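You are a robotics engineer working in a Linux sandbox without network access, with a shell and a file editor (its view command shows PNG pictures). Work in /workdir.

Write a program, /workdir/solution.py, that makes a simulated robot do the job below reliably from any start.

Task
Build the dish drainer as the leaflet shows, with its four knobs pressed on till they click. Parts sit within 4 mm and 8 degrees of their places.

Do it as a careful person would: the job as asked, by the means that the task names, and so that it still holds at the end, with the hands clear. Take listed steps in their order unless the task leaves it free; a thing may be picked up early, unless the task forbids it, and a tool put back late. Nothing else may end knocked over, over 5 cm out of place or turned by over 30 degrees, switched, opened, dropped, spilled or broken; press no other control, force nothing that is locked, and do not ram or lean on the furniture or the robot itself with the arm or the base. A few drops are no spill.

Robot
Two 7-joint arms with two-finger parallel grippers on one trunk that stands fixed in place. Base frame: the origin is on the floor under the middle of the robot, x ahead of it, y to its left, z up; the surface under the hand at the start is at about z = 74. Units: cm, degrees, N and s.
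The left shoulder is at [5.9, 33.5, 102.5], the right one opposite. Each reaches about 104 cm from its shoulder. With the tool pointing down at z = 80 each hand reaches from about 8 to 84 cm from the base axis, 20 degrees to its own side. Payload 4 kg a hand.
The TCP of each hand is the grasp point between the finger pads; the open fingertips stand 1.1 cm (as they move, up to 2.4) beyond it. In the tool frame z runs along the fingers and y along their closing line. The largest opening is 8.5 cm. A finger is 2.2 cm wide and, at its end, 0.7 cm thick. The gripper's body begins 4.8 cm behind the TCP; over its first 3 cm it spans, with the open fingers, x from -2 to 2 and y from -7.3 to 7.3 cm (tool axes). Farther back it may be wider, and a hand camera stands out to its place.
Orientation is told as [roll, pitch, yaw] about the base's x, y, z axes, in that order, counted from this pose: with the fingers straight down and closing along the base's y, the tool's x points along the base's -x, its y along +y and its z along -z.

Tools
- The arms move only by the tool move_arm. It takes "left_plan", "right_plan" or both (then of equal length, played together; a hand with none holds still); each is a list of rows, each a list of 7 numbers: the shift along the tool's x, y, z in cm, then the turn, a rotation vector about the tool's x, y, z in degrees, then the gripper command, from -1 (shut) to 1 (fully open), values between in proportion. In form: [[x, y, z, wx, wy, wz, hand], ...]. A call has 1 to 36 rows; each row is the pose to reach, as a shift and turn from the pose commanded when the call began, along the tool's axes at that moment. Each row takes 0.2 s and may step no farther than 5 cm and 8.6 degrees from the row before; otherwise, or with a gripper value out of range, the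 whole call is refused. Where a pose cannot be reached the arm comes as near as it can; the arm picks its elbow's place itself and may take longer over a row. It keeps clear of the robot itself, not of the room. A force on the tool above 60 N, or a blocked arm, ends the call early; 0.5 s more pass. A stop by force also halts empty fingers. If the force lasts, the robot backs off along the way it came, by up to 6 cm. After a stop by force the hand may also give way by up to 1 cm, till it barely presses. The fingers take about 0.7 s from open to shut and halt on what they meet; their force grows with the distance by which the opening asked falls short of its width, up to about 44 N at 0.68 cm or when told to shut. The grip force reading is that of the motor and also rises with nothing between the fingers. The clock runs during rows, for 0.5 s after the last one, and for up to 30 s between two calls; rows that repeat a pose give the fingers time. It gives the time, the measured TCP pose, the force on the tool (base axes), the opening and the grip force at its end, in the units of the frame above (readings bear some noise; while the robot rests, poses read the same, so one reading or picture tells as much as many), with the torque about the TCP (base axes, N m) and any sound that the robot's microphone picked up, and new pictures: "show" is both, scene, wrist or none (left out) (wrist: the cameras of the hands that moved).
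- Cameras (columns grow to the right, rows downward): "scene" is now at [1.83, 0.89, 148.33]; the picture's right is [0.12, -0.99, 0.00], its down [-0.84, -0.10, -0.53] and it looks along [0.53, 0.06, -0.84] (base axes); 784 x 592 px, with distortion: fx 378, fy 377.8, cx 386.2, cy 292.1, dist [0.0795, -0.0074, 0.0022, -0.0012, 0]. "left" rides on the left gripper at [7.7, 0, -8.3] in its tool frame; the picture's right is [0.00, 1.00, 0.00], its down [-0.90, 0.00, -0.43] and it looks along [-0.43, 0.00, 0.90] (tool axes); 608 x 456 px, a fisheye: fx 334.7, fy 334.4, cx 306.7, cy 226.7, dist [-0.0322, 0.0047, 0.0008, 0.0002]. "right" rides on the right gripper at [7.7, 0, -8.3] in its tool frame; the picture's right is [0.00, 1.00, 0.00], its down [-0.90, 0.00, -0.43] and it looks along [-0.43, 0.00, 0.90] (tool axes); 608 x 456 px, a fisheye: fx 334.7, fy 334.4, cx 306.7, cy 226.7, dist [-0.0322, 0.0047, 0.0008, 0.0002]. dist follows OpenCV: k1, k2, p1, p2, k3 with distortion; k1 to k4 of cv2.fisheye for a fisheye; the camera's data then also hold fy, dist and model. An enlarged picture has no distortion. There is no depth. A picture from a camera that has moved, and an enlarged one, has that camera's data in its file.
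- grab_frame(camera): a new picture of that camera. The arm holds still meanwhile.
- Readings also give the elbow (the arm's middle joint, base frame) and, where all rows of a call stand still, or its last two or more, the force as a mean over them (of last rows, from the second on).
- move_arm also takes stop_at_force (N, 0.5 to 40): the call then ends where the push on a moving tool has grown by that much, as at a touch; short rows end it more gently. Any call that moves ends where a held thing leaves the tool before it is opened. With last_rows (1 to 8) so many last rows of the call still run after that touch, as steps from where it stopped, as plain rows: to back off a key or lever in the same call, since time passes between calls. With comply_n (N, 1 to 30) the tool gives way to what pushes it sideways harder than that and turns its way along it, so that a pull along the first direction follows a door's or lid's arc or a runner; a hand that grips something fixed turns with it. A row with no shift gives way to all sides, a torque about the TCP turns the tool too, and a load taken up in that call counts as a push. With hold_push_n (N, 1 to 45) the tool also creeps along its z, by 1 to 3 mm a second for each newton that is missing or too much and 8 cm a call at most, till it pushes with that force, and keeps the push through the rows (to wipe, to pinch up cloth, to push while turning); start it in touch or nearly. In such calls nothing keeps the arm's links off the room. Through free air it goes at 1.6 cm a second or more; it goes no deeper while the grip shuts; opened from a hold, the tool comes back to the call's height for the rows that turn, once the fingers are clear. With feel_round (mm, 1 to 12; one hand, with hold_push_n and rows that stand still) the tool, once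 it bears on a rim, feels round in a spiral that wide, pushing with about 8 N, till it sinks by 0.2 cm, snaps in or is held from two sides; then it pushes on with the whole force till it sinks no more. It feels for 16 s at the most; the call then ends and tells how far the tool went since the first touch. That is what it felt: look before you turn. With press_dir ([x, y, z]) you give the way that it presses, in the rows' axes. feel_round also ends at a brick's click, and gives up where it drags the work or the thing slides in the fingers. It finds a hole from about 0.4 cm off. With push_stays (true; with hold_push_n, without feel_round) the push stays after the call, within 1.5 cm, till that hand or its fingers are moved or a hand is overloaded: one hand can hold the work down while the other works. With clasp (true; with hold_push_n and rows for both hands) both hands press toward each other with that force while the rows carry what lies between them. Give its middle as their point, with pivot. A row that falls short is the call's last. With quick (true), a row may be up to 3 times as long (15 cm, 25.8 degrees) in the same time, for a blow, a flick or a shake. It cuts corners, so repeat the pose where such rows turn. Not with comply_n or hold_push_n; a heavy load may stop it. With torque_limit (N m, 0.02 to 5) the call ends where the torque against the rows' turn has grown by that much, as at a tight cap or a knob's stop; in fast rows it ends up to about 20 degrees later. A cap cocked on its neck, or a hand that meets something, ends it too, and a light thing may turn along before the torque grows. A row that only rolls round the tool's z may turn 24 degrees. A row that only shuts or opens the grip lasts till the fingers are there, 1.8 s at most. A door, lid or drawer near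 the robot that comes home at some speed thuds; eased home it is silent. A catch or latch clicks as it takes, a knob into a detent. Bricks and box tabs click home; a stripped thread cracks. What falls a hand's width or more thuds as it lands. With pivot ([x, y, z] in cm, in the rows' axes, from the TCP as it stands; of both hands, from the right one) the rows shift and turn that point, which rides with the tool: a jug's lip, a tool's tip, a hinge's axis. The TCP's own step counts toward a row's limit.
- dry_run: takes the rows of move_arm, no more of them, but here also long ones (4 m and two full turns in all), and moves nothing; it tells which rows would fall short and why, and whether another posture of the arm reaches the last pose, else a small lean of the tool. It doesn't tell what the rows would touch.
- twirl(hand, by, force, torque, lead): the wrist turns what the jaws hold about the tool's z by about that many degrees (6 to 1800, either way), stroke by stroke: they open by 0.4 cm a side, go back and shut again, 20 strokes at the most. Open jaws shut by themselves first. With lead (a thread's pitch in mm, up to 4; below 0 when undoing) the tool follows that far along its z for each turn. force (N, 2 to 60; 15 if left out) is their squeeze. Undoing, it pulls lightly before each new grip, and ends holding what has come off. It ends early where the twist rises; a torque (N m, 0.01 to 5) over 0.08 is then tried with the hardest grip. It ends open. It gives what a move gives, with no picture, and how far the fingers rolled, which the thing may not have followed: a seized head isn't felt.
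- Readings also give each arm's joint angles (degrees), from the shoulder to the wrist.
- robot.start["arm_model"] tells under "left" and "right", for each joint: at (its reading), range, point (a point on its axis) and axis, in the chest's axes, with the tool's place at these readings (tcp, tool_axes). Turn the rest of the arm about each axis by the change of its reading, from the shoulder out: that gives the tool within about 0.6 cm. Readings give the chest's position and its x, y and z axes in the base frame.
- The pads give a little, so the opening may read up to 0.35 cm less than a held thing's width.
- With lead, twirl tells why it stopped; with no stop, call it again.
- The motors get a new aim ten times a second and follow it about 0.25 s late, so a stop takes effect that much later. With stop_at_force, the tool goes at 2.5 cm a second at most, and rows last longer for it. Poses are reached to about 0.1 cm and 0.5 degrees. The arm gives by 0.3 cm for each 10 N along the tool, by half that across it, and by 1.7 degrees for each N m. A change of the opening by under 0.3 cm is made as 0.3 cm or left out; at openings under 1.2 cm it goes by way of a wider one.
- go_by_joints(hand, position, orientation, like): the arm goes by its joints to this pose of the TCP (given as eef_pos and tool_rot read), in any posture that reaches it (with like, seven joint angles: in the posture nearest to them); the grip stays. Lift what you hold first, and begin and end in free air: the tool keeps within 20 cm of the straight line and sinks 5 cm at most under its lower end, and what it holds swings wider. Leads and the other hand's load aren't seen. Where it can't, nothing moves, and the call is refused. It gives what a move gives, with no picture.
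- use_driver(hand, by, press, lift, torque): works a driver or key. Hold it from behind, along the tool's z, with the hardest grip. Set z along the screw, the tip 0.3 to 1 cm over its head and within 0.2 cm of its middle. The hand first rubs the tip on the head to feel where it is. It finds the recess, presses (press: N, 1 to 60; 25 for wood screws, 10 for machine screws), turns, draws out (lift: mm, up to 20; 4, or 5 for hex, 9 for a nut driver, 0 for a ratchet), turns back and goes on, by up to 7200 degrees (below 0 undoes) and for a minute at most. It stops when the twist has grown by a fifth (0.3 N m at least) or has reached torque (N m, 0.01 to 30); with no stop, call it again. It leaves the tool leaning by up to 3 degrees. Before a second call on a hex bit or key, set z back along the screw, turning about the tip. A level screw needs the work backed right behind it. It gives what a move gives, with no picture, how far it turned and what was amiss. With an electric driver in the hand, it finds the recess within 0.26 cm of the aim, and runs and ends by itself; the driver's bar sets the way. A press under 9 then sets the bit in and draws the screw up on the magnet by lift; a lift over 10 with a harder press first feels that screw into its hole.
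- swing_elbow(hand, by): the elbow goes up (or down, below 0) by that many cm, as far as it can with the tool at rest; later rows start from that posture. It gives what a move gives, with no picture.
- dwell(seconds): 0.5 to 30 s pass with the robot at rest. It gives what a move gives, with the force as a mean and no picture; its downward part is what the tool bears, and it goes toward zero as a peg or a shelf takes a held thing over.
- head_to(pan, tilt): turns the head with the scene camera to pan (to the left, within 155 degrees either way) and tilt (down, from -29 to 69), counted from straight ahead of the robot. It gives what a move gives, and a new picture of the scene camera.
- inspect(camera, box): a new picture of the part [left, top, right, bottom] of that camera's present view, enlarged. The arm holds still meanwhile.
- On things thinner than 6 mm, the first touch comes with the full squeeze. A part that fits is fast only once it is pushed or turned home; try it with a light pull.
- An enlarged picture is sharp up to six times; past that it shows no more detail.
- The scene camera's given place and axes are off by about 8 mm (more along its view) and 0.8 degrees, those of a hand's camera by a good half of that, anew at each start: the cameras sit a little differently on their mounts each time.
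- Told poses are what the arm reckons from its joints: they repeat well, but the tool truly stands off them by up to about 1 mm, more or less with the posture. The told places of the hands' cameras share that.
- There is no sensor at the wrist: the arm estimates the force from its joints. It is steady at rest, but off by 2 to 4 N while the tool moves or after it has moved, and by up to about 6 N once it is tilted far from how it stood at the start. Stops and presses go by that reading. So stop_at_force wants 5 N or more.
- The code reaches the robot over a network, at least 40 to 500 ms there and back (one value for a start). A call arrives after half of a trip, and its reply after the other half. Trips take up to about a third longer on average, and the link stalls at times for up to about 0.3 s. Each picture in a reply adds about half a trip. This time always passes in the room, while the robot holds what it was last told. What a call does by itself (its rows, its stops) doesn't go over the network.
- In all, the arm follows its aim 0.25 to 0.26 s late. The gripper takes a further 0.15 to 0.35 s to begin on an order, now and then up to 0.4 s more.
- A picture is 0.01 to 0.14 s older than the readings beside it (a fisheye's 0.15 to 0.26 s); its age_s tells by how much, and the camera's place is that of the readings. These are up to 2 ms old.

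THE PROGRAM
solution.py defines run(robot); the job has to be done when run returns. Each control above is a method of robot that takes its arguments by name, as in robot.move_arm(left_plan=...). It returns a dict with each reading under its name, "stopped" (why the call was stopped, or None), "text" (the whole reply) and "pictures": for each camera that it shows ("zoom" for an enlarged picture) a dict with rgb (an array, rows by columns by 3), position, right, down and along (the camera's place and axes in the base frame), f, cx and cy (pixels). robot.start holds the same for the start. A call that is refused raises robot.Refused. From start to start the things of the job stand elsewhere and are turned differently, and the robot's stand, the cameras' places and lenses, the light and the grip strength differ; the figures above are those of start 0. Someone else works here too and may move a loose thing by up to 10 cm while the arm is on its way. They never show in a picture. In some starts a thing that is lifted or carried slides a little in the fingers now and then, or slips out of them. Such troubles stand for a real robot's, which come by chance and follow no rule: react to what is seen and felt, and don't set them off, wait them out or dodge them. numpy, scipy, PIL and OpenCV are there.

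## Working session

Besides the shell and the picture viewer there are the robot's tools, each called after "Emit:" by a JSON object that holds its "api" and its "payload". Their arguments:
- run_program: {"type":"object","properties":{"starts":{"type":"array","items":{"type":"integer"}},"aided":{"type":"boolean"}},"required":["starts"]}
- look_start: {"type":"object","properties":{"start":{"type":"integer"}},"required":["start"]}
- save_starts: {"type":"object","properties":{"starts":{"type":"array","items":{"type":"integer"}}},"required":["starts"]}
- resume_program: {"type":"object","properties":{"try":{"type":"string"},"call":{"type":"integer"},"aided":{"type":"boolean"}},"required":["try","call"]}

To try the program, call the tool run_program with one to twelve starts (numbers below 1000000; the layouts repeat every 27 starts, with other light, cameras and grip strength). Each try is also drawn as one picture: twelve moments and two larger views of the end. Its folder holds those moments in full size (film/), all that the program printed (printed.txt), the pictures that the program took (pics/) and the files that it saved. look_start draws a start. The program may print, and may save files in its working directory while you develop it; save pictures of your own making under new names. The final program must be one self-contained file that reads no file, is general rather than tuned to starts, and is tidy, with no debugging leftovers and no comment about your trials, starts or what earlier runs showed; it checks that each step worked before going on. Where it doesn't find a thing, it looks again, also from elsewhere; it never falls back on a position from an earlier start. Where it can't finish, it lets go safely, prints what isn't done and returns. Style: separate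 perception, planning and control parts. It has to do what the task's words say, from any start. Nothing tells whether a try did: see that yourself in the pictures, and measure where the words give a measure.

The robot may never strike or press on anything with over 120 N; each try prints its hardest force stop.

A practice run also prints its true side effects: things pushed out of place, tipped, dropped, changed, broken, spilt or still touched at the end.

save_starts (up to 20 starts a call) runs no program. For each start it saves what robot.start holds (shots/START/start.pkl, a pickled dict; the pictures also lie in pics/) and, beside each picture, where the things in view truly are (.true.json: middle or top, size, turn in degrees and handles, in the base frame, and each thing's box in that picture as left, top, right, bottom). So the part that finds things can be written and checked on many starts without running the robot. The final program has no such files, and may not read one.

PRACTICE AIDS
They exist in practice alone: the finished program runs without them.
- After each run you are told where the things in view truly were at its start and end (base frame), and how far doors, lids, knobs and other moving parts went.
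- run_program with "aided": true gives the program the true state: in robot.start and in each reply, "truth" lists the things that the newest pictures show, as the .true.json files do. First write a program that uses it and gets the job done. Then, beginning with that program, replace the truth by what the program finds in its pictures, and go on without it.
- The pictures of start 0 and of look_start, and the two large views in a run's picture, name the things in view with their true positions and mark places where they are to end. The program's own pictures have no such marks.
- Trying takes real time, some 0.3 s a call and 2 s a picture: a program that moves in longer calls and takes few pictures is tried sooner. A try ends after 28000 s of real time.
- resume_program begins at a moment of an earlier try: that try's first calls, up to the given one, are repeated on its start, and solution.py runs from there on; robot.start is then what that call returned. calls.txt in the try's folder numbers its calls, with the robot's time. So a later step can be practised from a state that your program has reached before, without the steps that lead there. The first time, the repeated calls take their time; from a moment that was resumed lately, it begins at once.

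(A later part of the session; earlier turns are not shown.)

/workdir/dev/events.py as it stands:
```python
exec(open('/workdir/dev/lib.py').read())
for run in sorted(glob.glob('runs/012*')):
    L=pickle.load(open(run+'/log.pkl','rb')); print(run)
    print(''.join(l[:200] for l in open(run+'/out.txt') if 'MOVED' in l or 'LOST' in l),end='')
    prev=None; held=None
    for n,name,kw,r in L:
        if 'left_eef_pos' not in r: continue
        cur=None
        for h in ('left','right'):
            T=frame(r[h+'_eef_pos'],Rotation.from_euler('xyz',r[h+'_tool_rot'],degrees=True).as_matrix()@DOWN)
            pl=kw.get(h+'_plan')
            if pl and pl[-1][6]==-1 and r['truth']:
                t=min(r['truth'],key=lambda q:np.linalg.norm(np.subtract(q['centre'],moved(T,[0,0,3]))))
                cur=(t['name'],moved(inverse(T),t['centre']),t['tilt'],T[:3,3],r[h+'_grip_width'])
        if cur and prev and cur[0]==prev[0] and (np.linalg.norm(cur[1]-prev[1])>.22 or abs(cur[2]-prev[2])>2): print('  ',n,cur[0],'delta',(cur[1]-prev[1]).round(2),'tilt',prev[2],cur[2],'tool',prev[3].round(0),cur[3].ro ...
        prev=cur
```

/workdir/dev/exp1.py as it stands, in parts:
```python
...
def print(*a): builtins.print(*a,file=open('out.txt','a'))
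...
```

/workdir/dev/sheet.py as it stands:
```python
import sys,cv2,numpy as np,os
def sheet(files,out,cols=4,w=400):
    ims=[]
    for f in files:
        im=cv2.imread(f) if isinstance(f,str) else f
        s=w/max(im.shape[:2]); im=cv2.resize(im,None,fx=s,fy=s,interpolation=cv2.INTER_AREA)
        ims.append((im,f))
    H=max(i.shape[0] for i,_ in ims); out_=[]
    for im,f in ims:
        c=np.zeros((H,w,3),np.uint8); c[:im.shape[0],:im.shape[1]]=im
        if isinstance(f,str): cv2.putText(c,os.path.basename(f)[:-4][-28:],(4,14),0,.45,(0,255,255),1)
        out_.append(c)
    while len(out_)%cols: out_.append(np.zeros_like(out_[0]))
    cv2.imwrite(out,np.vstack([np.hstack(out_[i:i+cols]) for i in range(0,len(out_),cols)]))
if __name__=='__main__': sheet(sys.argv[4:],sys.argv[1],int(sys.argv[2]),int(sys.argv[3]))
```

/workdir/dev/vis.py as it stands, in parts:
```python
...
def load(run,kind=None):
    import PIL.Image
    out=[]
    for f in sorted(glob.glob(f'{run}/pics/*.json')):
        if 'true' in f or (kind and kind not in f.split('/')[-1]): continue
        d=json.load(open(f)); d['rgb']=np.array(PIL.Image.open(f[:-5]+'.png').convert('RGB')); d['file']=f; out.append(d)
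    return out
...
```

Emit:
{"api": "run_program", "payload": {"starts": [43,44,45,48,52,53,54,55,60,64,67,68], "aided": true}}

```text
start 43: the program ran to its end; ended at 359 s after 189 calls; force stops 0; side effects: none; picture: runs/012_start43/film.png
truly, at the start (base frame, cm): drip board middle [51.3, -5.6, 75.9], turned -92.0 degrees; plate hoop middle [41.3, 36.3, 79.3], turned -90.0 degrees; plate hoop middle [41.2, 31.8, 79.3], turned -90.0 degrees; plate hoop middle [41.2, 27.3, 79.3], turned -90.0 degrees; plate hoop middle [41.2, 22.8, 79.3], turned -90.0 degrees; plate hoop middle [41.2, 18.3, 79.3], turned -90.0 degrees; cutlery cup middle [55.2, 43.1, 78.8], turned 124.0 degrees; cutlery cup middle [41.3, 43.1, 78.8], turned -132.0 degrees; corner post middle [39.4, -28.5, 80.2], turned -90.0 degrees; corner post middle [46.4, -28.5, 80.2], turned -90.0 degrees; corner post middle [53.4, -28.5, 80.2], turned -90.0 degrees; corner post middle [60.4, -28.5, 80.2], turned -90.0 degrees; side rail middle [49.9, -41.0, 76.5], turned 0.0 degrees; side rail middle [49.9, -46.8, 76.5], turned 0.0 degrees; post knob middle [44.1, -54.2, 74.9], turned 70.0 degrees; post knob middle [31.8, -14.4, 74.9], turned 169.0 degrees
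truly, at the end (base frame, cm): drip board middle [51.3, -5.6, 75.9], turned -92.0 degrees; plate hoop middle [51.7, 6.2, 79.7], turned -91.0 degrees; plate hoop middle [51.6, 3.0, 79.7], turned -92.0 degrees; plate hoop middle [51.5, -0.2, 79.7], turned -91.0 degrees; plate hoop middle [51.4, -3.4, 79.7], turned -92.0 degrees; plate hoop middle [51.3, -6.6, 79.7], turned -92.0 degrees; cutlery cup middle [55.2, 43.1, 78.8], turned 124.0 degrees; cutlery cup middle [41.3, 43.1, 78.8], turned -132.0 degrees; corner post middle [60.1, -19.7, 80.6], turned -93.0 degrees; corner post middle [42.6, 8.6, 80.6], turned 88.0 degrees; corner post middle [41.7, -19.1, 80.6], turned -92.0 degrees; corner post middle [60.4, -28.5, 80.2], turned -90.0 degrees; side rail middle [49.9, -41.0, 76.5], turned 0.0 degrees; side rail middle [49.9, -46.9, 76.5], turned 0.0 degrees; post knob middle [44.1, -54.2, 74.9], turned 70.0 degrees; post knob middle [32.0, -14.4, 74.9], turned 168.0 degrees

start 44: the program ran to its end; ended at 353 s after 201 calls; force stops 0; side effects: none; picture: runs/012_start44/film.png
truly, at the start (base frame, cm): drip board middle [60.1, 3.5, 75.9], turned -88.0 degrees; plate hoop middle [49.9, 43.5, 79.3], turned -88.0 degrees; plate hoop middle [50.1, 39.0, 79.3], turned -88.0 degrees; plate hoop middle [50.2, 34.5, 79.3], turned -88.0 degrees; plate hoop middle [50.3, 30.0, 79.3], turned -88.0 degrees; plate hoop middle [50.5, 25.5, 79.3], turned -88.0 degrees; cutlery cup middle [47.6, 53.3, 78.2], turned -110.0 degrees; cutlery cup middle [68.1, 30.9, 79.4], turned -75.0 degrees; corner post middle [49.4, -18.5, 80.2], turned -90.0 degrees; corner post middle [56.4, -18.5, 80.2], turned -90.0 degrees; corner post middle [63.4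, -18.5, 80.2], turned -90.0 degrees; corner post middle [70.4, -18.5, 80.2], turned -90.0 degrees; side rail middle [59.9, -31.0, 76.5], turned 0.0 degrees; side rail middle [59.9, -36.8, 76.5], turned 0.0 degrees; post knob middle [44.5, -5.2, 74.9], turned -125.0 degrees; post knob middle [60.5, -42.4, 75.1], turned 1.0 degrees
truly, at the end (base frame, cm): drip board middle [60.1, 3.5, 75.9], turned -88.0 degrees; plate hoop middle [59.7, 15.2, 79.7], turned -88.0 degrees; plate hoop middle [59.8, 12.1, 79.7], turned -88.0 degrees; plate hoop middle [59.9, 8.9, 79.7], turned -88.0 degrees; plate hoop middle [60.0, 5.7, 79.7], turned -88.0 degrees; plate hoop middle [60.2, 2.4, 79.7], turned -88.0 degrees; cutlery cup middle [64.0, -4.6, 79.8], turned -17.0 degrees; cutlery cup middle [56.8, -5.0, 79.8], turned 62.0 degrees; corner post middle [69.7, -10.0, 80.6], turned -88.0 degrees; corner post middle [50.5, 17.0, 80.6], turned -88.0 degrees; corner post middle [51.4, -10.6, 80.6], turned -88.0 degrees; corner post middle [70.4, -18.5, 80.2], turned -90.0 degrees; side rail middle [59.9, -31.1, 76.5], turned 0.0 degrees; side rail middle [59.9, -36.8, 76.5], turned 0.0 degrees; post knob middle [44.6, -5.3, 74.9], turned -125.0 degrees; post knob middle [60.5, -42.4, 75.1], turned 1.0 degrees

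start 45: the program ran to its end; ended at 412 s after 209 calls; force stops 0; side effects: none; picture: runs/012_start45/film.png
truly, at the start (base frame, cm): drip board middle [47.8, -1.5, 75.9], turned -92.0 degrees; plate hoop middle [35.3, 40.2, 79.3], turned -85.0 degrees; plate hoop middle [35.8, 35.7, 79.3], turned -85.0 degrees; plate hoop middle [36.2, 31.2, 79.3], turned -85.0 degrees; plate hoop middle [36.6, 26.7, 79.3], turned -85.0 degrees; plate hoop middle [37.0, 22.3, 79.3], turned -85.0 degrees; cutlery cup middle [52.6, 41.0, 79.4], turned 22.0 degrees; cutlery cup middle [28.5, 5.5, 78.2], turned -129.0 degrees; corner post middle [34.4, -23.6, 80.2], turned -88.0 degrees; corner post middle [41.4, -23.3, 80.2], turned -88.0 degrees; corner post middle [48.4, -23.0, 80.2], turned -88.0 degrees; corner post middle [55.4, -22.7, 80.2], turned -88.0 degrees; side rail middle [45.4, -35.6, 76.5], turned 2.0 degrees; side rail middle [45.7, -41.4, 76.5], turned 2.0 degrees; post knob middle [26.9, -19.3, 75.1], turned -128.0 degrees; post knob middle [28.1, -11.2, 74.9], turned 42.0 degrees
truly, at the end (base frame, cm): drip board middle [47.8, -1.5, 75.9], turned -92.0 degrees; plate hoop middle [48.3, 10.3, 79.7], turned -92.0 degrees; plate hoop middle [48.1, 7.1, 79.7], turned -92.0 degrees; plate hoop middle [48.0, 3.9, 79.7], turned -92.0 degrees; plate hoop middle [47.9, 0.8, 79.7], turned -92.0 degrees; plate hoop middle [47.7, -2.5, 79.7], turned 88.0 degrees; cutlery cup middle [51.1, -9.9, 79.8], turned 118.0 degrees; cutlery cup middle [43.9, -9.7, 79.8], turned -128.0 degrees; corner post middle [56.5, -15.6, 80.6], turned 90.0 degrees; corner post middle [39.1, 12.6, 80.6], turned 91.0 degrees; corner post middle [38.1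, -15.0, 80.6], turned 90.0 degrees; corner post middle [55.4, -22.7, 80.2], turned -88.0 degrees; side rail middle [45.3, -35.6, 76.5], turned 2.0 degrees; side rail middle [45.7, -41.4, 76.5], turned 2.0 degrees; post knob middle [26.9, -19.3, 75.1], turned -128.0 degrees; post knob middle [28.1, -11.3, 74.9], turned 43.0 degrees

start 48: the program ran to its end; ended at 333 s after 184 calls; force stops 0; side effects: none; picture: runs/012_start48/film.png
truly, at the start (base frame, cm): drip board middle [55.7, 4.6, 75.9], turned -87.0 degrees; plate hoop middle [47.4, 44.9, 79.3], turned -94.0 degrees; plate hoop middle [47.2, 40.5, 79.3], turned -94.0 degrees; plate hoop middle [46.9, 36.0, 79.3], turned -94.0 degrees; plate hoop middle [46.6, 31.5, 79.3], turned -94.0 degrees; plate hoop middle [46.3, 27.0, 79.3], turned -94.0 degrees; cutlery cup middle [64.8, 50.1, 78.8], turned -8.0 degrees; cutlery cup middle [37.7, 17.2, 78.2], turned 98.0 degrees; corner post middle [44.4, -18.5, 80.2], turned -90.0 degrees; corner post middle [51.4, -18.5, 80.2], turned -90.0 degrees; corner post middle [58.4, -18.5, 80.2], turned -90.0 degrees; corner post middle [65.4, -18.5, 80.2], turned -90.0 degrees; side rail middle [54.9, -31.0, 76.5], turned 0.0 degrees; side rail middle [54.9, -36.8, 76.5], turned 0.0 degrees; post knob middle [67.7, -13.6, 75.1], turned 169.0 degrees; post knob middle [62.0, -16.9, 76.1], turned -88.0 degrees
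truly, at the end (base frame, cm): drip board middle [55.7, 4.6, 75.9], turned -87.0 degrees; plate hoop middle [55.1, 16.4, 79.7], turned -87.0 degrees; plate hoop middle [55.2, 13.2, 79.7], turned -87.0 degrees; plate hoop middle [55.5, 10.0, 79.7], turned -87.0 degrees; plate hoop middle [55.6, 6.8, 79.7], turned -87.0 degrees; plate hoop middle [55.7, 3.6, 79.7], turned -87.0 degrees; cutlery cup middle [64.8, 50.1, 78.8], turned -8.0 degrees; cutlery cup middle [52.5, -3.9, 79.8], turned -79.0 degrees; corner post middle [65.5, -8.8, 80.6], turned -87.0 degrees; corner post middle [45.9, 17.9, 80.6], turned 93.0 degrees; corner post middle [47.2, -9.7, 80.6], turned -87.0 degrees; corner post middle [65.4, -18.5, 80.2], turned -90.0 degrees; side rail middle [54.9, -31.6, 76.5], turned 0.0 degrees; side rail middle [54.9, -36.8, 76.5], turned 0.0 degrees; post knob middle [67.7, -13.6, 75.1], turned 169.0 degrees; post knob middle [61.9, -16.8, 76.1], turned -76.0 degrees

start 52: the program ran to its end; ended at 342 s after 180 calls; force stops 0; side effects: none; picture: runs/012_start52/film.png
truly, at the start (base frame, cm): drip board middle [41.7, 8.8, 75.9], turned -98.0 degrees; plate hoop middle [31.7, 50.6, 79.3], turned -87.0 degrees; plate hoop middle [31.9, 46.1, 79.3], turned -87.0 degrees; plate hoop middle [32.1, 41.7, 79.3], turned -87.0 degrees; plate hoop middle [32.3, 37.2, 79.3], turned -87.0 degrees; plate hoop middle [32.5, 32.7, 79.3], turned -87.0 degrees; cutlery cup middle [49.0, 58.1, 78.8], turned 37.0 degrees; cutlery cup middle [32.2, 57.4, 78.8], turned -50.0 degrees; corner post middle [29.6, -13.5, 80.2], turned -91.0 degrees; corner post middle [36.6, -13.5, 80.2], turned -91.0 degrees; corner post middle [43.6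, -13.6, 80.2], turned -91.0 degrees; corner post middle [50.6, -13.7, 80.2], turned -91.0 degrees; side rail middle [40.0, -26.1, 76.5], turned -1.0 degrees; side rail middle [39.9, -31.9, 76.5], turned -1.0 degrees; post knob middle [32.5, -20.1, 76.1], turned -105.0 degrees; post knob middle [21.6, -9.5, 75.1], turned -134.0 degrees
truly, at the end (base frame, cm): drip board middle [41.7, 8.7, 75.9], turned -98.0 degrees; plate hoop middle [43.3, 20.5, 79.7], turned -98.0 degrees; plate hoop middle [42.8, 17.3, 79.7], turned -98.0 degrees; plate hoop middle [42.4, 14.0, 79.7], turned -98.0 degrees; plate hoop middle [42.0, 10.9, 79.7], turned -98.0 degrees; plate hoop middle [41.5, 7.7, 79.7], turned -98.0 degrees; cutlery cup middle [49.0, 58.1, 78.8], turned 37.0 degrees; cutlery cup middle [32.2, 57.4, 78.8], turned -50.0 degrees; corner post middle [49.0, -6.1, 80.6], turned -99.0 degrees; corner post middle [34.4, 23.7, 80.6], turned -98.0 degrees; corner post middle [30.7, -3.7, 80.6], turned 94.0 degrees; corner post middle [50.6, -13.7, 80.2], turned -91.0 degrees; side rail middle [39.9, -25.9, 76.5], turned -1.0 degrees; side rail middle [40.0, -31.9, 76.5], turned -1.0 degrees; post knob middle [32.5, -20.0, 76.1], turned -105.0 degrees; post knob middle [21.6, -9.5, 75.1], turned -134.0 degrees

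start 53: the program ran to its end; ended at 524 s after 212 calls; force stops 0; side effects: none; picture: runs/012_start53/film.png
truly, at the start (base frame, cm): drip board middle [39.2, -1.2, 75.9], turned -88.0 degrees; plate hoop middle [33.7, 37.7, 79.3], turned -90.0 degrees; plate hoop middle [33.7, 33.2, 79.3], turned -90.0 degrees; plate hoop middle [33.6, 28.7, 79.3], turned -90.0 degrees; plate hoop middle [33.6, 24.2, 79.3], turned -90.0 degrees; plate hoop middle [33.6, 19.7, 79.3], turned -90.0 degrees; cutlery cup middle [46.3, 38.2, 79.4], turned 38.0 degrees; cutlery cup middle [53.5, 22.1, 79.4], turned -96.0 degrees; corner post middle [29.4, -23.5, 80.2], turned -90.0 degrees; corner post middle [36.4, -23.5, 80.2], turned -90.0 degrees; corner post middle [43.4, -23.5, 80.2], turned -90.0 degrees; corner post middle [50.4, -23.5, 80.2], turned -90.0 degrees; side rail middle [39.9, -36.0, 76.5], turned 0.0 degrees; side rail middle [39.9, -41.8, 76.5], turned 0.0 degrees; post knob middle [55.6, -24.4, 76.1], turned 43.0 degrees; post knob middle [20.1, -33.5, 74.9], turned 108.0 degrees
truly, at the end (base frame, cm): drip board middle [39.2, -1.3, 75.9], turned -88.0 degrees; plate hoop middle [38.9, 10.5, 79.7], turned 92.0 degrees; plate hoop middle [39.0, 7.3, 79.7], turned 92.0 degrees; plate hoop middle [39.0, 4.1, 79.7], turned 92.0 degrees; plate hoop middle [39.1, 0.9, 79.7], turned -88.0 degrees; plate hoop middle [39.2, -2.3, 79.7], turned -88.0 degrees; cutlery cup middle [43.1, -9.5, 79.8], turned -5.0 degrees; cutlery cup middle [35.9, -9.7, 79.8], turned -140.0 degrees; corner post middle [48.8, -14.8, 80.6], turned 92.0 degrees; corner post middle [29.6, 12.2, 80.6], turned -88.0 degrees; corner post middle [30.4,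 -15.4, 80.6], turned 104.0 degrees; corner post middle [50.4, -23.5, 80.2], turned -90.0 degrees; side rail middle [39.9, -36.0, 76.5], turned 0.0 degrees; side rail middle [39.9, -41.8, 76.5], turned 0.0 degrees; post knob middle [55.6, -24.4, 76.1], turned 43.0 degrees; post knob middle [20.1, -33.5, 74.9], turned 108.0 degrees

start 54: the program ran to its end; ended at 325 s after 174 calls; force stops 0; side effects: none; picture: runs/012_start54/film.png
truly, at the start (base frame, cm): drip board middle [55.0, 9.8, 75.9], turned -92.0 degrees; plate hoop middle [46.1, 50.4, 79.3], turned -91.0 degrees; plate hoop middle [46.1, 45.9, 79.3], turned -91.0 degrees; plate hoop middle [46.0, 41.4, 79.3], turned -91.0 degrees; plate hoop middle [46.0, 36.9, 79.3], turned -91.0 degrees; plate hoop middle [45.9, 32.4, 79.3], turned -91.0 degrees; cutlery cup middle [62.3, 45.8, 79.4], turned 126.0 degrees; cutlery cup middle [70.9, 34.7, 76.8], turned -82.0 degrees; corner post middle [44.4, -13.5, 80.2], turned -90.0 degrees; corner post middle [51.4, -13.5, 80.2], turned -90.0 degrees; corner post middle [58.4, -13.5, 80.2], turned -90.0 degrees; corner post middle [65.4, -13.5, 80.2], turned -90.0 degrees; side rail middle [54.9, -26.0, 76.5], turned 0.0 degrees; side rail middle [54.9, -31.8, 76.5], turned 0.0 degrees; post knob middle [57.6, -36.9, 75.1], turned -11.0 degrees; post knob middle [37.5, -20.7, 75.1], turned 79.0 degrees
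truly, at the end (base frame, cm): drip board middle [55.0, 9.8, 75.9], turned -92.0 degrees; plate hoop middle [55.4, 21.6, 79.7], turned -92.0 degrees; plate hoop middle [55.3, 18.4, 79.7], turned -92.0 degrees; plate hoop middle [55.2, 15.2, 79.7], turned -92.0 degrees; plate hoop middle [55.0, 12.1, 79.7], turned -92.0 degrees; plate hoop middle [55.0, 8.8, 79.7], turned -92.0 degrees; cutlery cup middle [58.2, 1.4, 79.8], turned -147.0 degrees; cutlery cup middle [70.9, 34.7, 76.8], turned -82.0 degrees; corner post middle [63.7, -4.3, 80.6], turned -92.0 degrees; corner post middle [46.2, 24.0, 80.6], turned 88.0 degrees; corner post middle [45.3, -3.6, 80.6], turned 89.0 degrees; corner post middle [65.4, -13.5, 80.2], turned -90.0 degrees; side rail middle [55.0, -26.1, 76.5], turned 0.0 degrees; side rail middle [55.0, -31.9, 76.5], turned 0.0 degrees; post knob middle [57.6, -36.9, 75.1], turned -11.0 degrees; post knob middle [37.5, -20.7, 75.1], turned 79.0 degrees

start 55: the program ran to its end; ended at 484 s after 212 calls; force stops 0; side effects: none; picture: runs/012_start55/film.png
truly, at the start (base frame, cm): drip board middle [41.4, 9.0, 75.9], turned -90.0 degrees; plate hoop middle [30.9, 50.7, 79.3], turned -87.0 degrees; plate hoop middle [31.1, 46.2, 79.3], turned -87.0 degrees; plate hoop middle [31.4, 41.8, 79.3], turned -87.0 degrees; plate hoop middle [31.6, 37.3, 79.3], turned -87.0 degrees; plate hoop middle [31.8, 32.8, 79.3], turned -87.0 degrees; cutlery cup middle [49.8, 51.2, 79.4], turned -129.0 degrees; cutlery cup middle [44.4, 31.6, 79.4], turned 153.0 degrees; corner post middle [29.4, -13.5, 80.2], turned -90.0 degrees; corner post middle [36.4, -13.5, 80.2], turned -90.0 degrees; corner post middle [43.4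, -13.5, 80.2], turned -90.0 degrees; corner post middle [50.4, -13.5, 80.2], turned -90.0 degrees; side rail middle [39.9, -26.0, 76.5], turned 0.0 degrees; side rail middle [39.9, -31.8, 76.5], turned 0.0 degrees; post knob middle [29.3, -8.3, 75.1], turned -37.0 degrees; post knob middle [19.9, -4.2, 74.9], turned 24.0 degrees
truly, at the end (base frame, cm): drip board middle [41.4, 9.0, 75.9], turned -90.0 degrees; plate hoop middle [41.4, 20.9, 79.7], turned -90.0 degrees; plate hoop middle [41.4, 17.6, 79.7], turned -90.0 degrees; plate hoop middle [41.4, 14.4, 79.7], turned 90.0 degrees; plate hoop middle [41.5, 11.2, 79.7], turned 90.0 degrees; plate hoop middle [40.9, 1.2, 77.1], turned 152.0 degrees; cutlery cup middle [41.8, 5.6, 79.0], turned -142.0 degrees; cutlery cup middle [38.2, 1.0, 81.5], turned 101.0 degrees; corner post middle [50.7, -4.8, 80.6], turned 90.0 degrees; corner post middle [32.2, 22.8, 80.6], turned -90.0 degrees; corner post middle [32.2, -4.8, 80.6], turned -90.0 degrees; corner post middle [50.4, -13.5, 80.2], turned -90.0 degrees; side rail middle [39.9, -26.0, 76.5], turned 0.0 degrees; side rail middle [39.8, -31.8, 76.5], turned 0.0 degrees; post knob middle [29.3, -8.3, 75.1], turned -37.0 degrees; post knob middle [19.9, -4.2, 74.9], turned 25.0 degrees

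start 60: the program ran to its end; ended at 409 s after 202 calls; force stops 0; side effects: none; picture: runs/012_start60/film.png
truly, at the start (base frame, cm): drip board middle [61.3, 8.5, 75.9], turned -88.0 degrees; plate hoop middle [51.9, 49.4, 79.3], turned -86.0 degrees; plate hoop middle [52.2, 44.9, 79.3], turned -86.0 degrees; plate hoop middle [52.5, 40.5, 79.3], turned -86.0 degrees; plate hoop middle [52.8, 36.0, 79.3], turned -86.0 degrees; plate hoop middle [53.1, 31.5, 79.3], turned -86.0 degrees; cutlery cup middle [70.3, 52.4, 79.4], turned 100.0 degrees; cutlery cup middle [66.3, 30.2, 79.4], turned 74.0 degrees; corner post middle [49.0, -13.4, 80.2], turned -90.0 degrees; corner post middle [56.0, -13.4, 80.2], turned -90.0 degrees; corner post middle [63.0, -13.3, 80.2], turned -90.0 degrees; corner post middle [70.0, -13.3, 80.2], turned -90.0 degrees; side rail middle [59.6, -25.8, 76.5], turned 0.0 degrees; side rail middle [59.7, -31.6, 76.5], turned 0.0 degrees; post knob middle [44.5, -1.6, 74.9], turned -39.0 degrees; post knob middle [46.0, 6.8, 74.9], turned -115.0 degrees
truly, at the end (base frame, cm): drip board middle [61.4, 8.5, 75.9], turned -88.0 degrees; plate hoop middle [60.9, 20.2, 79.7], turned -88.0 degrees; plate hoop middle [61.0, 17.0, 79.7], turned -88.0 degrees; plate hoop middle [61.2, 13.8, 79.7], turned -88.0 degrees; plate hoop middle [61.3, 10.2, 79.7], turned -88.0 degrees; plate hoop middle [61.4, 7.1, 79.7], turned -88.0 degrees; cutlery cup middle [64.5, 45.8, 79.4], turned 97.0 degrees; cutlery cup middle [58.1, 0.0, 79.8], turned -148.0 degrees; corner post middle [71.1, -5.0, 80.6], turned -87.0 degrees; corner post middle [56.0, -13.4, 80.2], turned -90.0 degrees; corner post middle [52.7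, -5.7, 80.6], turned -76.0 degrees; corner post middle [70.0, -13.3, 80.2], turned -90.0 degrees; side rail middle [59.6, -25.8, 76.5], turned 0.0 degrees; side rail middle [59.6, -31.6, 76.5], turned 0.0 degrees; post knob middle [44.5, -1.6, 74.9], turned -37.0 degrees; post knob middle [46.0, 6.8, 74.9], turned -115.0 degrees

start 64: the program ran to its end; ended at 353 s after 183 calls; force stops 0; side effects: none; picture: runs/012_start64/film.png
truly, at the start (base frame, cm): drip board middle [41.5, -5.6, 75.9], turned -83.0 degrees; plate hoop middle [31.9, 34.5, 79.3], turned -90.0 degrees; plate hoop middle [31.9, 30.0, 79.3], turned -90.0 degrees; plate hoop middle [31.9, 25.5, 79.3], turned -90.0 degrees; plate hoop middle [31.9, 21.0, 79.3], turned -90.0 degrees; plate hoop middle [31.9, 16.5, 79.3], turned -90.0 degrees; cutlery cup middle [50.8, 45.9, 76.7], turned 180.0 degrees; cutlery cup middle [36.0, 42.4, 78.2], turned -139.0 degrees; corner post middle [29.4, -28.5, 80.2], turned -90.0 degrees; corner post middle [36.4, -28.5, 80.2], turned -90.0 degrees; corner post middle [43.4, -28.5, 80.2], turned -90.0 degrees; corner post middle [50.4, -28.5, 80.2], turned -90.0 degrees; side rail middle [39.9, -41.0, 76.5], turned 0.0 degrees; side rail middle [39.9, -46.8, 76.5], turned 0.0 degrees; post knob middle [25.2, -9.0, 74.9], turned -58.0 degrees; post knob middle [22.5, -15.8, 74.9], turned -146.0 degrees
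truly, at the end (base frame, cm): drip board middle [41.5, -5.6, 75.9], turned -83.0 degrees; plate hoop middle [40.0, 6.1, 79.7], turned 97.0 degrees; plate hoop middle [40.4, 2.9, 79.7], turned 97.0 degrees; plate hoop middle [40.9, -0.2, 79.7], turned -83.0 degrees; plate hoop middle [41.3, -3.5, 79.7], turned -83.0 degrees; plate hoop middle [41.6, -6.6, 79.7], turned -83.0 degrees; cutlery cup middle [50.8, 45.9, 76.7], turned 180.0 degrees; cutlery cup middle [39.0, -14.3, 79.8], turned 177.0 degrees; corner post middle [29.4, -28.5, 80.2], turned -90.0 degrees; corner post middle [30.6, 6.9, 80.6], turned 97.0 degrees; corner post middle [34.2, -20.5, 80.6], turned -69.0 degrees; corner post middle [50.4, -28.5, 80.2], turned -90.0 degrees; side rail middle [39.9, -40.9, 76.5], turned 0.0 degrees; side rail middle [39.9, -46.8, 76.5], turned 0.0 degrees; post knob middle [25.3, -9.0, 74.9], turned -57.0 degrees; post knob middle [22.5, -15.8, 74.9], turned -146.0 degrees

start 67: the program ran to its end; ended at 381 s after 194 calls; force stops 0; side effects: none; picture: runs/012_start67/film.png
truly, at the start (base frame, cm): drip board middle [41.1, -2.0, 75.9], turned -86.0 degrees; plate hoop middle [31.9, 38.0, 79.3], turned -91.0 degrees; plate hoop middle [31.8, 33.5, 79.3], turned -91.0 degrees; plate hoop middle [31.7, 29.0, 79.3], turned -91.0 degrees; plate hoop middle [31.6, 24.5, 79.3], turned -91.0 degrees; plate hoop middle [31.5, 20.0, 79.3], turned -91.0 degrees; cutlery cup middle [36.7, 48.2, 78.2], turned 46.0 degrees; cutlery cup middle [47.1, 27.5, 79.4], turned 131.0 degrees; corner post middle [29.4, -23.5, 80.2], turned -90.0 degrees; corner post middle [36.4, -23.5, 80.2], turned -90.0 degrees; corner post middle [43.4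, -23.5, 80.2], turned -90.0 degrees; corner post middle [50.4, -23.5, 80.2], turned -90.0 degrees; side rail middle [39.9, -36.0, 76.5], turned 0.0 degrees; side rail middle [39.9, -41.8, 76.5], turned 0.0 degrees; post knob middle [20.7, -19.6, 74.9], turned -178.0 degrees; post knob middle [26.2, -15.2, 74.9], turned -36.0 degrees
truly, at the end (base frame, cm): drip board middle [41.1, -2.0, 75.9], turned -86.0 degrees; plate hoop middle [40.7, 17.8, 76.0], turned 45.0 degrees; plate hoop middle [40.6, 6.7, 79.7], turned 94.0 degrees; plate hoop middle [40.7, 3.4, 79.7], turned 94.0 degrees; plate hoop middle [41.0, 0.3, 79.7], turned -86.0 degrees; plate hoop middle [41.2, -3.0, 79.7], turned -86.0 degrees; cutlery cup middle [27.7, 51.4, 78.2], turned 49.0 degrees; cutlery cup middle [38.2, -10.6, 79.8], turned 90.0 degrees; corner post middle [51.2, -15.1, 80.6], turned 94.0 degrees; corner post middle [31.0, 11.2, 80.6], turned -86.0 degrees; corner post middle [32.9, -16.4, 80.6], turned 94.0 degrees; corner post middle [50.4, -23.5, 80.2], turned -90.0 degrees; side rail middle [39.9, -35.9, 76.5], turned 0.0 degrees; side rail middle [40.0, -41.7, 76.5], turned 0.0 degrees; post knob middle [20.7, -19.6, 74.9], turned -178.0 degrees; post knob middle [26.2, -15.2, 74.9], turned -36.0 degrees

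start 68: the program ran to its end; ended at 422 s after 218 calls; force stops 0; side effects: none; picture: runs/012_start68/film.png
truly, at the start (base frame, cm): drip board middle [52.9, 10.2, 75.9], turned -87.0 degrees; plate hoop middle [39.4, 51.3, 79.3], turned -89.0 degrees; plate hoop middle [39.5, 46.8, 79.3], turned -89.0 degrees; plate hoop middle [39.6, 42.3, 79.3], turned -89.0 degrees; plate hoop middle [39.8, 37.8, 79.3], turned -89.0 degrees; plate hoop middle [39.9, 33.3, 79.3], turned -89.0 degrees; cutlery cup middle [57.0, 45.8, 79.4], turned -107.0 degrees; cutlery cup middle [32.7, 57.7, 78.2], turned 52.0 degrees; corner post middle [39.4, -13.5, 80.2], turned -90.0 degrees; corner post middle [46.4, -13.5, 80.2], turned -90.0 degrees; corner post middle [53.4, -13.5, 80.2], turned -90.0 degrees; corner post middle [60.4, -13.5, 80.2], turned -90.0 degrees; side rail middle [49.9, -26.0, 76.5], turned 0.0 degrees; side rail middle [49.9, -31.8, 76.5], turned 0.0 degrees; post knob middle [30.3, 4.1, 74.9], turned 129.0 degrees; post knob middle [55.0, -37.4, 74.9], turned -170.0 degrees
truly, at the end (base frame, cm): drip board middle [52.9, 10.2, 75.9], turned -87.0 degrees; plate hoop middle [52.3, 22.0, 79.7], turned -87.0 degrees; plate hoop middle [52.5, 18.7, 79.7], turned -87.0 degrees; plate hoop middle [52.7, 15.6, 79.7], turned -87.0 degrees; plate hoop middle [52.7, 12.4, 79.7], turned -87.0 degrees; plate hoop middle [52.9, 9.1, 79.7], turned -87.0 degrees; cutlery cup middle [56.9, 2.1, 79.8], turned -13.0 degrees; cutlery cup middle [49.7, 1.8, 79.8], turned -34.0 degrees; corner post middle [62.8, -3.1, 80.6], turned 93.0 degrees; corner post middle [43.0, 23.5, 80.6], turned 93.0 degrees; corner post middle [51.1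, -11.1, 80.2], turned -53.0 degrees; corner post middle [60.4, -13.5, 80.2], turned -90.0 degrees; side rail middle [49.9, -26.0, 76.5], turned 0.0 degrees; side rail middle [49.9, -31.9, 76.5], turned 0.0 degrees; post knob middle [30.4, 4.1, 74.9], turned 128.0 degrees; post knob middle [55.0, -37.4, 74.9], turned -169.0 degrees
```

```bash
cd /workdir; python3 dev/events.py
```

```text
runs/012_start43
runs/012_start44
runs/012_start45
107 LOST cup [51.07 -9.96 87.97]
   107 cutlery cup delta [ 0.12 -0.1   5.07] tilt 0 0 tool [51. -5. 96.] [ 51. -10.  88.] 0.0 []
runs/012_start48
153 LOST rail [ 54.66 -30.29  91.97]
   58 plate hoop delta [ 0.    0.09 -0.37] tilt 0 1 tool [47. 31. 84.] [56.  7. 88.] 0.96 []
   153 side rail delta [ 0.08  1.43 13.41] tilt 0 0 tool [ 55. -31.  79.] [ 55. -30.  92.] 0.0 []
runs/012_start52
   47 plate hoop delta [-0.    0.01 -0.23] tilt 0 0 tool [32. 33. 84.] [42.  8. 88.] 0.97 []
   134 corner post delta [ 0.02  0.06 -0.18] tilt 0 5 tool [31. -4. 85.] [31. -4. 83.] 1.55 ['hold_push_n', 'feel_round']
   158 side rail delta [-0.01 -0.03  0.3 ] tilt 0 1 tool [33. 10. 90.] [ 40. -32.  82.] 2.41 []
runs/012_start53
   167 corner post delta [-0.02 -0.04 -0.25] tilt 1 1 tool [ 30. -15.  85.] [ 30. -15.  83.] 1.56 ['hold_push_n', 'feel_round']
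runs/012_start54
runs/012_start55
   47 plate hoop delta [ 0.07 -0.22  0.29] tilt 0 4 tool [32. 33. 84.] [38. 17. 96.] 1.0 []
   53 plate hoop delta [ 0.06  0.04 -0.29] tilt 4 3 tool [42.  8. 86.] [42.  8. 86.] 0.96 ['hold_push_n', 'feel_round']
   114 cutlery cup delta [ 0.27  0.06 -0.1 ] tilt 0 8 tool [45.  1. 85.] [45.  0. 85.] 5.52 ['hold_push_n', 'feel_round']
   126 cutlery cup delta [ 0.04 -0.09 -0.07] tilt 1 4 tool [38.  1. 85.] [38.  1. 85.] 5.52 ['hold_push_n', 'feel_round']
   174 side rail delta [-0.01 -0.01  0.51] tilt 0 0 tool [ 40. -26.  78.] [32.  9. 90.] 2.4 []
runs/012_start60
152 LOST rail [ 58.73 -22.02  92.07]
   47 plate hoop delta [ 0.08 -0.26  0.38] tilt 1 2 tool [53. 32. 84.] [61.  7. 88.] 1.0 []
   52 plate hoop delta [-0.05 -0.17 -0.26] tilt 1 5 tool [61.  7. 85.] [61.  7. 85.] 1.0 ['hold_push_n', 'feel_round']
   63 plate hoop delta [ 0.05 -0.07  1.22] tilt 1 0 tool [61. 11. 88.] [61. 11. 86.] 0.0 ['stop_at_force']
   108 plate hoop delta [-0.05 -0.06 -4.11] tilt 6 6 tool [65.  0. 87.] [65.  0. 83.] 0.0 ['stop_at_force']
   145 corner post delta [-0.04 -0.01 -0.08] tilt 0 3 tool [53. -6. 85.] [52. -6. 83.] 1.56 ['hold_push_n', 'feel_round']
runs/012_start64
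   94 plate hoop delta [ 0.02 -0.07 -0.52] tilt 1 1 tool [32. 35. 84.] [38. 15. 96.] 0.96 []
   138 corner post delta [-0.09 -0.05 -0.2 ] tilt 0 2 tool [ 34. -20.  85.] [ 34. -20.  83.] 1.56 ['hold_push_n', 'feel_round']
runs/012_start67
96 LOST hoop [37.55 19.24 96.02]
   96 plate hoop delta [ 2.05 -0.86 12.1 ] tilt 0 21 tool [32. 38. 84.] [38. 19. 96.] 0.0 []
   97 plate hoop delta [-2.12 -2.6   3.01] tilt 21 90 tool [38. 19. 96.] [38. 19. 96.] 0.0 []
   110 plate hoop delta [ 0.2   0.07 -3.84] tilt 0 0 tool [ 45. -10.  86.] [ 45. -10.  83.] 0.0 ['stop_at_force']
runs/012_start68
155 LOST corner post [ 50.46 -10.44  95.97]
   47 plate hoop delta [-0.04  0.07  0.23] tilt 0 1 tool [40. 33. 84.] [53.  9. 88.] 0.99 []
   69 plate hoop delta [-0.01  0.05 -0.26] tilt 0 0 tool [40. 42. 84.] [53. 16. 88.] 0.96 []
   155 corner post delta [-0.37  0.84 12.95] tilt 0 0 tool [ 53. -13.  83.] [ 50. -10.  96.] 0.0 []
```

```bash
cd /workdir; python3 - <<'E'
import pickle,numpy as np
for s,ns in ((45,range(105,110)),(48,range(151,156)),(55,range(45,58)),(60,range(57,66)),(60,range(100,110)),(60,range(150,155)),(67,range(94,99)),(68,range(153,158))):
    L=pickle.load(open(f'runs/012_start{s}/log.pkl','rb')); print('--',s)
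    for n,name,kw,r in L:
        if n in ns and name!='inspect':
            h='left' if 'left_plan' in kw else 'right'
            print(n,len(kw.get(h+'_plan',[])),r.get('time'),r.get(h+'_eef_pos'),r.get(h+'_grip_width'),r.get(h+'_grasp_force'),(r['stopped'] or '')[:130],r.get('heard'))
E
python3 dev/sheet.py dev/o.png 3 520 $(for s in 55 60 67 68; do ls runs/012_start$s/pics/*zoom.png | tail -1; done) $(for s in 48 67; do python3 -c "
import pickle,cv2
d=[x for x in pickle.load(open('runs/012_start$s/data.pkl','rb')) if x[0]=='lost'][0]
cv2.imwrite('/tmp/l$s.png',d[2]['rgb'][...,::-1]); print('/tmp/l$s.png')"; done)
```

```text
-- 45
105 1 194.4 [52.63, 40.98, 82.62] 5.6 33.9  None
106 22 199.5 [51.1, -4.8, 95.8] 5.6 33.5  None
107 5 201.2 [51.07, -9.96, 87.97] 0.0 1.9 stopped in row 5 (left hand): the held thing left the tool; the commanded pose is now the measured one thud
108 5 202.9 [51.07, -9.99, 88.0] 0.0 26.9  None
109 21 208.6 [42.04, 47.98, 104.06] 8.53 0.1  None
-- 48
151 2 276.7 [54.89, -30.98, 78.56] 4.04 0.1  None
152 1 277.9 [54.87, -30.97, 78.56] 2.4 40.4  None
153 19 279.4 [54.66, -30.29, 91.97] 0.0 28.9 stopped in row 5 (right hand): the held thing left the tool; the commanded pose is now the measured one None
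154 5 281.0 [54.67, -30.28, 91.97] 0.0 29.3  None
155 19 285.4 [41.96, -47.95, 104.01] 8.53 0.1  None
-- 55
45 3 96.3 [31.83, 32.8, 84.19] 2.36 0.1  None
46 1 97.8 [31.82, 32.8, 84.2] 0.96 35.4  None
47 21 102.8 [37.91, 16.83, 95.99] 1.0 35.7  None
48 12 106.0 [41.4, 8.03, 88.08] 1.0 35.7  None
52 8 109.2 [41.5, 8.03, 86.22] 1.0 35.5 stopped in row 6 (left hand): the force on the tool changed by as much as was asked; the commanded pose now lies on the row's line None
53 3 125.1 [42.13, 7.79, 86.03] 0.96 35.8  None
54 1 126.9 [42.13, 7.8, 86.04] 2.44 0.0  None
55 2 128.2 [41.89, 7.74, 91.71] 2.44 0.0  None
56 20 133.0 [35.28, 26.76, 96.0] 2.44 0.0  None
57 11 136.2 [31.59, 37.28, 92.34] 2.44 0.0  None
-- 60
57 3 118.3 [52.7, 36.04, 84.22] 2.44 0.2  None
58 1 119.7 [52.71, 36.04, 84.25] 1.0 35.0  None
59 13 122.9 [61.19, 10.56, 88.1] 0.96 34.7  None
63 8 125.3 [61.15, 10.68, 85.92] 0.0 24.7 stopped in row 7 (left hand): the force on the tool changed by as much as was asked; the commanded pose now lies on the row's line None
64 3 137.7 [61.09, 11.03, 85.97] 0.0 26.3 stopped in row 3 (left hand): the held thing left the tool; the commanded pose is now the measured one None
65 1 139.3 [61.08, 11.02, 85.96] 2.4 0.1  None
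-- 60
100 18 195.0 [70.18, 52.47, 90.46] 7.4 0.0  None
102 2 198.9 [70.29, 52.33, 82.43] 7.4 0.1  None
103 1 200.4 [70.3, 52.33, 82.45] 0.0 26.2  None
104 21 205.2 [65.13, 0.39, 86.67] 0.0 26.1  None
108 9 208.0 [65.17, 0.31, 82.56] 0.0 25.7  None
109 1 209.6 [65.18, 0.34, 82.59] 7.48 0.1  None
-- 60
150 2 297.2 [59.63, -25.81, 78.61] 4.04 0.1  None
151 1 298.8 [59.64, -25.81, 78.61] 2.4 35.7  None
152 19 300.3 [58.73, -22.02, 92.07] 0.0 24.8 stopped in row 6 (right hand): the held thing left the tool; the commanded pose is now the measured one thud
153 5 301.9 [58.74, -22.05, 92.08] 0.0 24.6  None
154 19 306.3 [42.03, -47.95, 104.05] 8.48 0.0  None
-- 67
94 2 177.6 [31.99, 38.02, 84.24] 2.4 0.1  None
95 1 179.0 [31.99, 38.01, 84.22] 0.96 41.3  None
96 21 183.9 [37.55, 19.24, 96.02] 0.0 32.0 stopped in row 21 (left hand): the held thing left the tool; the commanded pose is now the measured one thud
97 5 185.5 [37.55, 19.25, 96.03] 0.0 32.2  None
98 20 190.1 [40.15, 35.41, 104.05] 8.52 0.0  None
-- 68
153 2 288.4 [53.3, -13.49, 83.04] 3.51 0.2  None
154 1 289.8 [53.3, -13.4, 83.02] 1.59 44.1  None
155 22 292.9 [50.46, -10.44, 95.97] 0.0 31.0 stopped in row 14 (right hand): the held thing left the tool; the commanded pose is now the measured one thud
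156 5 294.6 [50.45, -10.42, 95.98] 0.0 31.5  None
157 21 299.4 [43.94, -39.92, 104.06] 8.52 0.1  None
```

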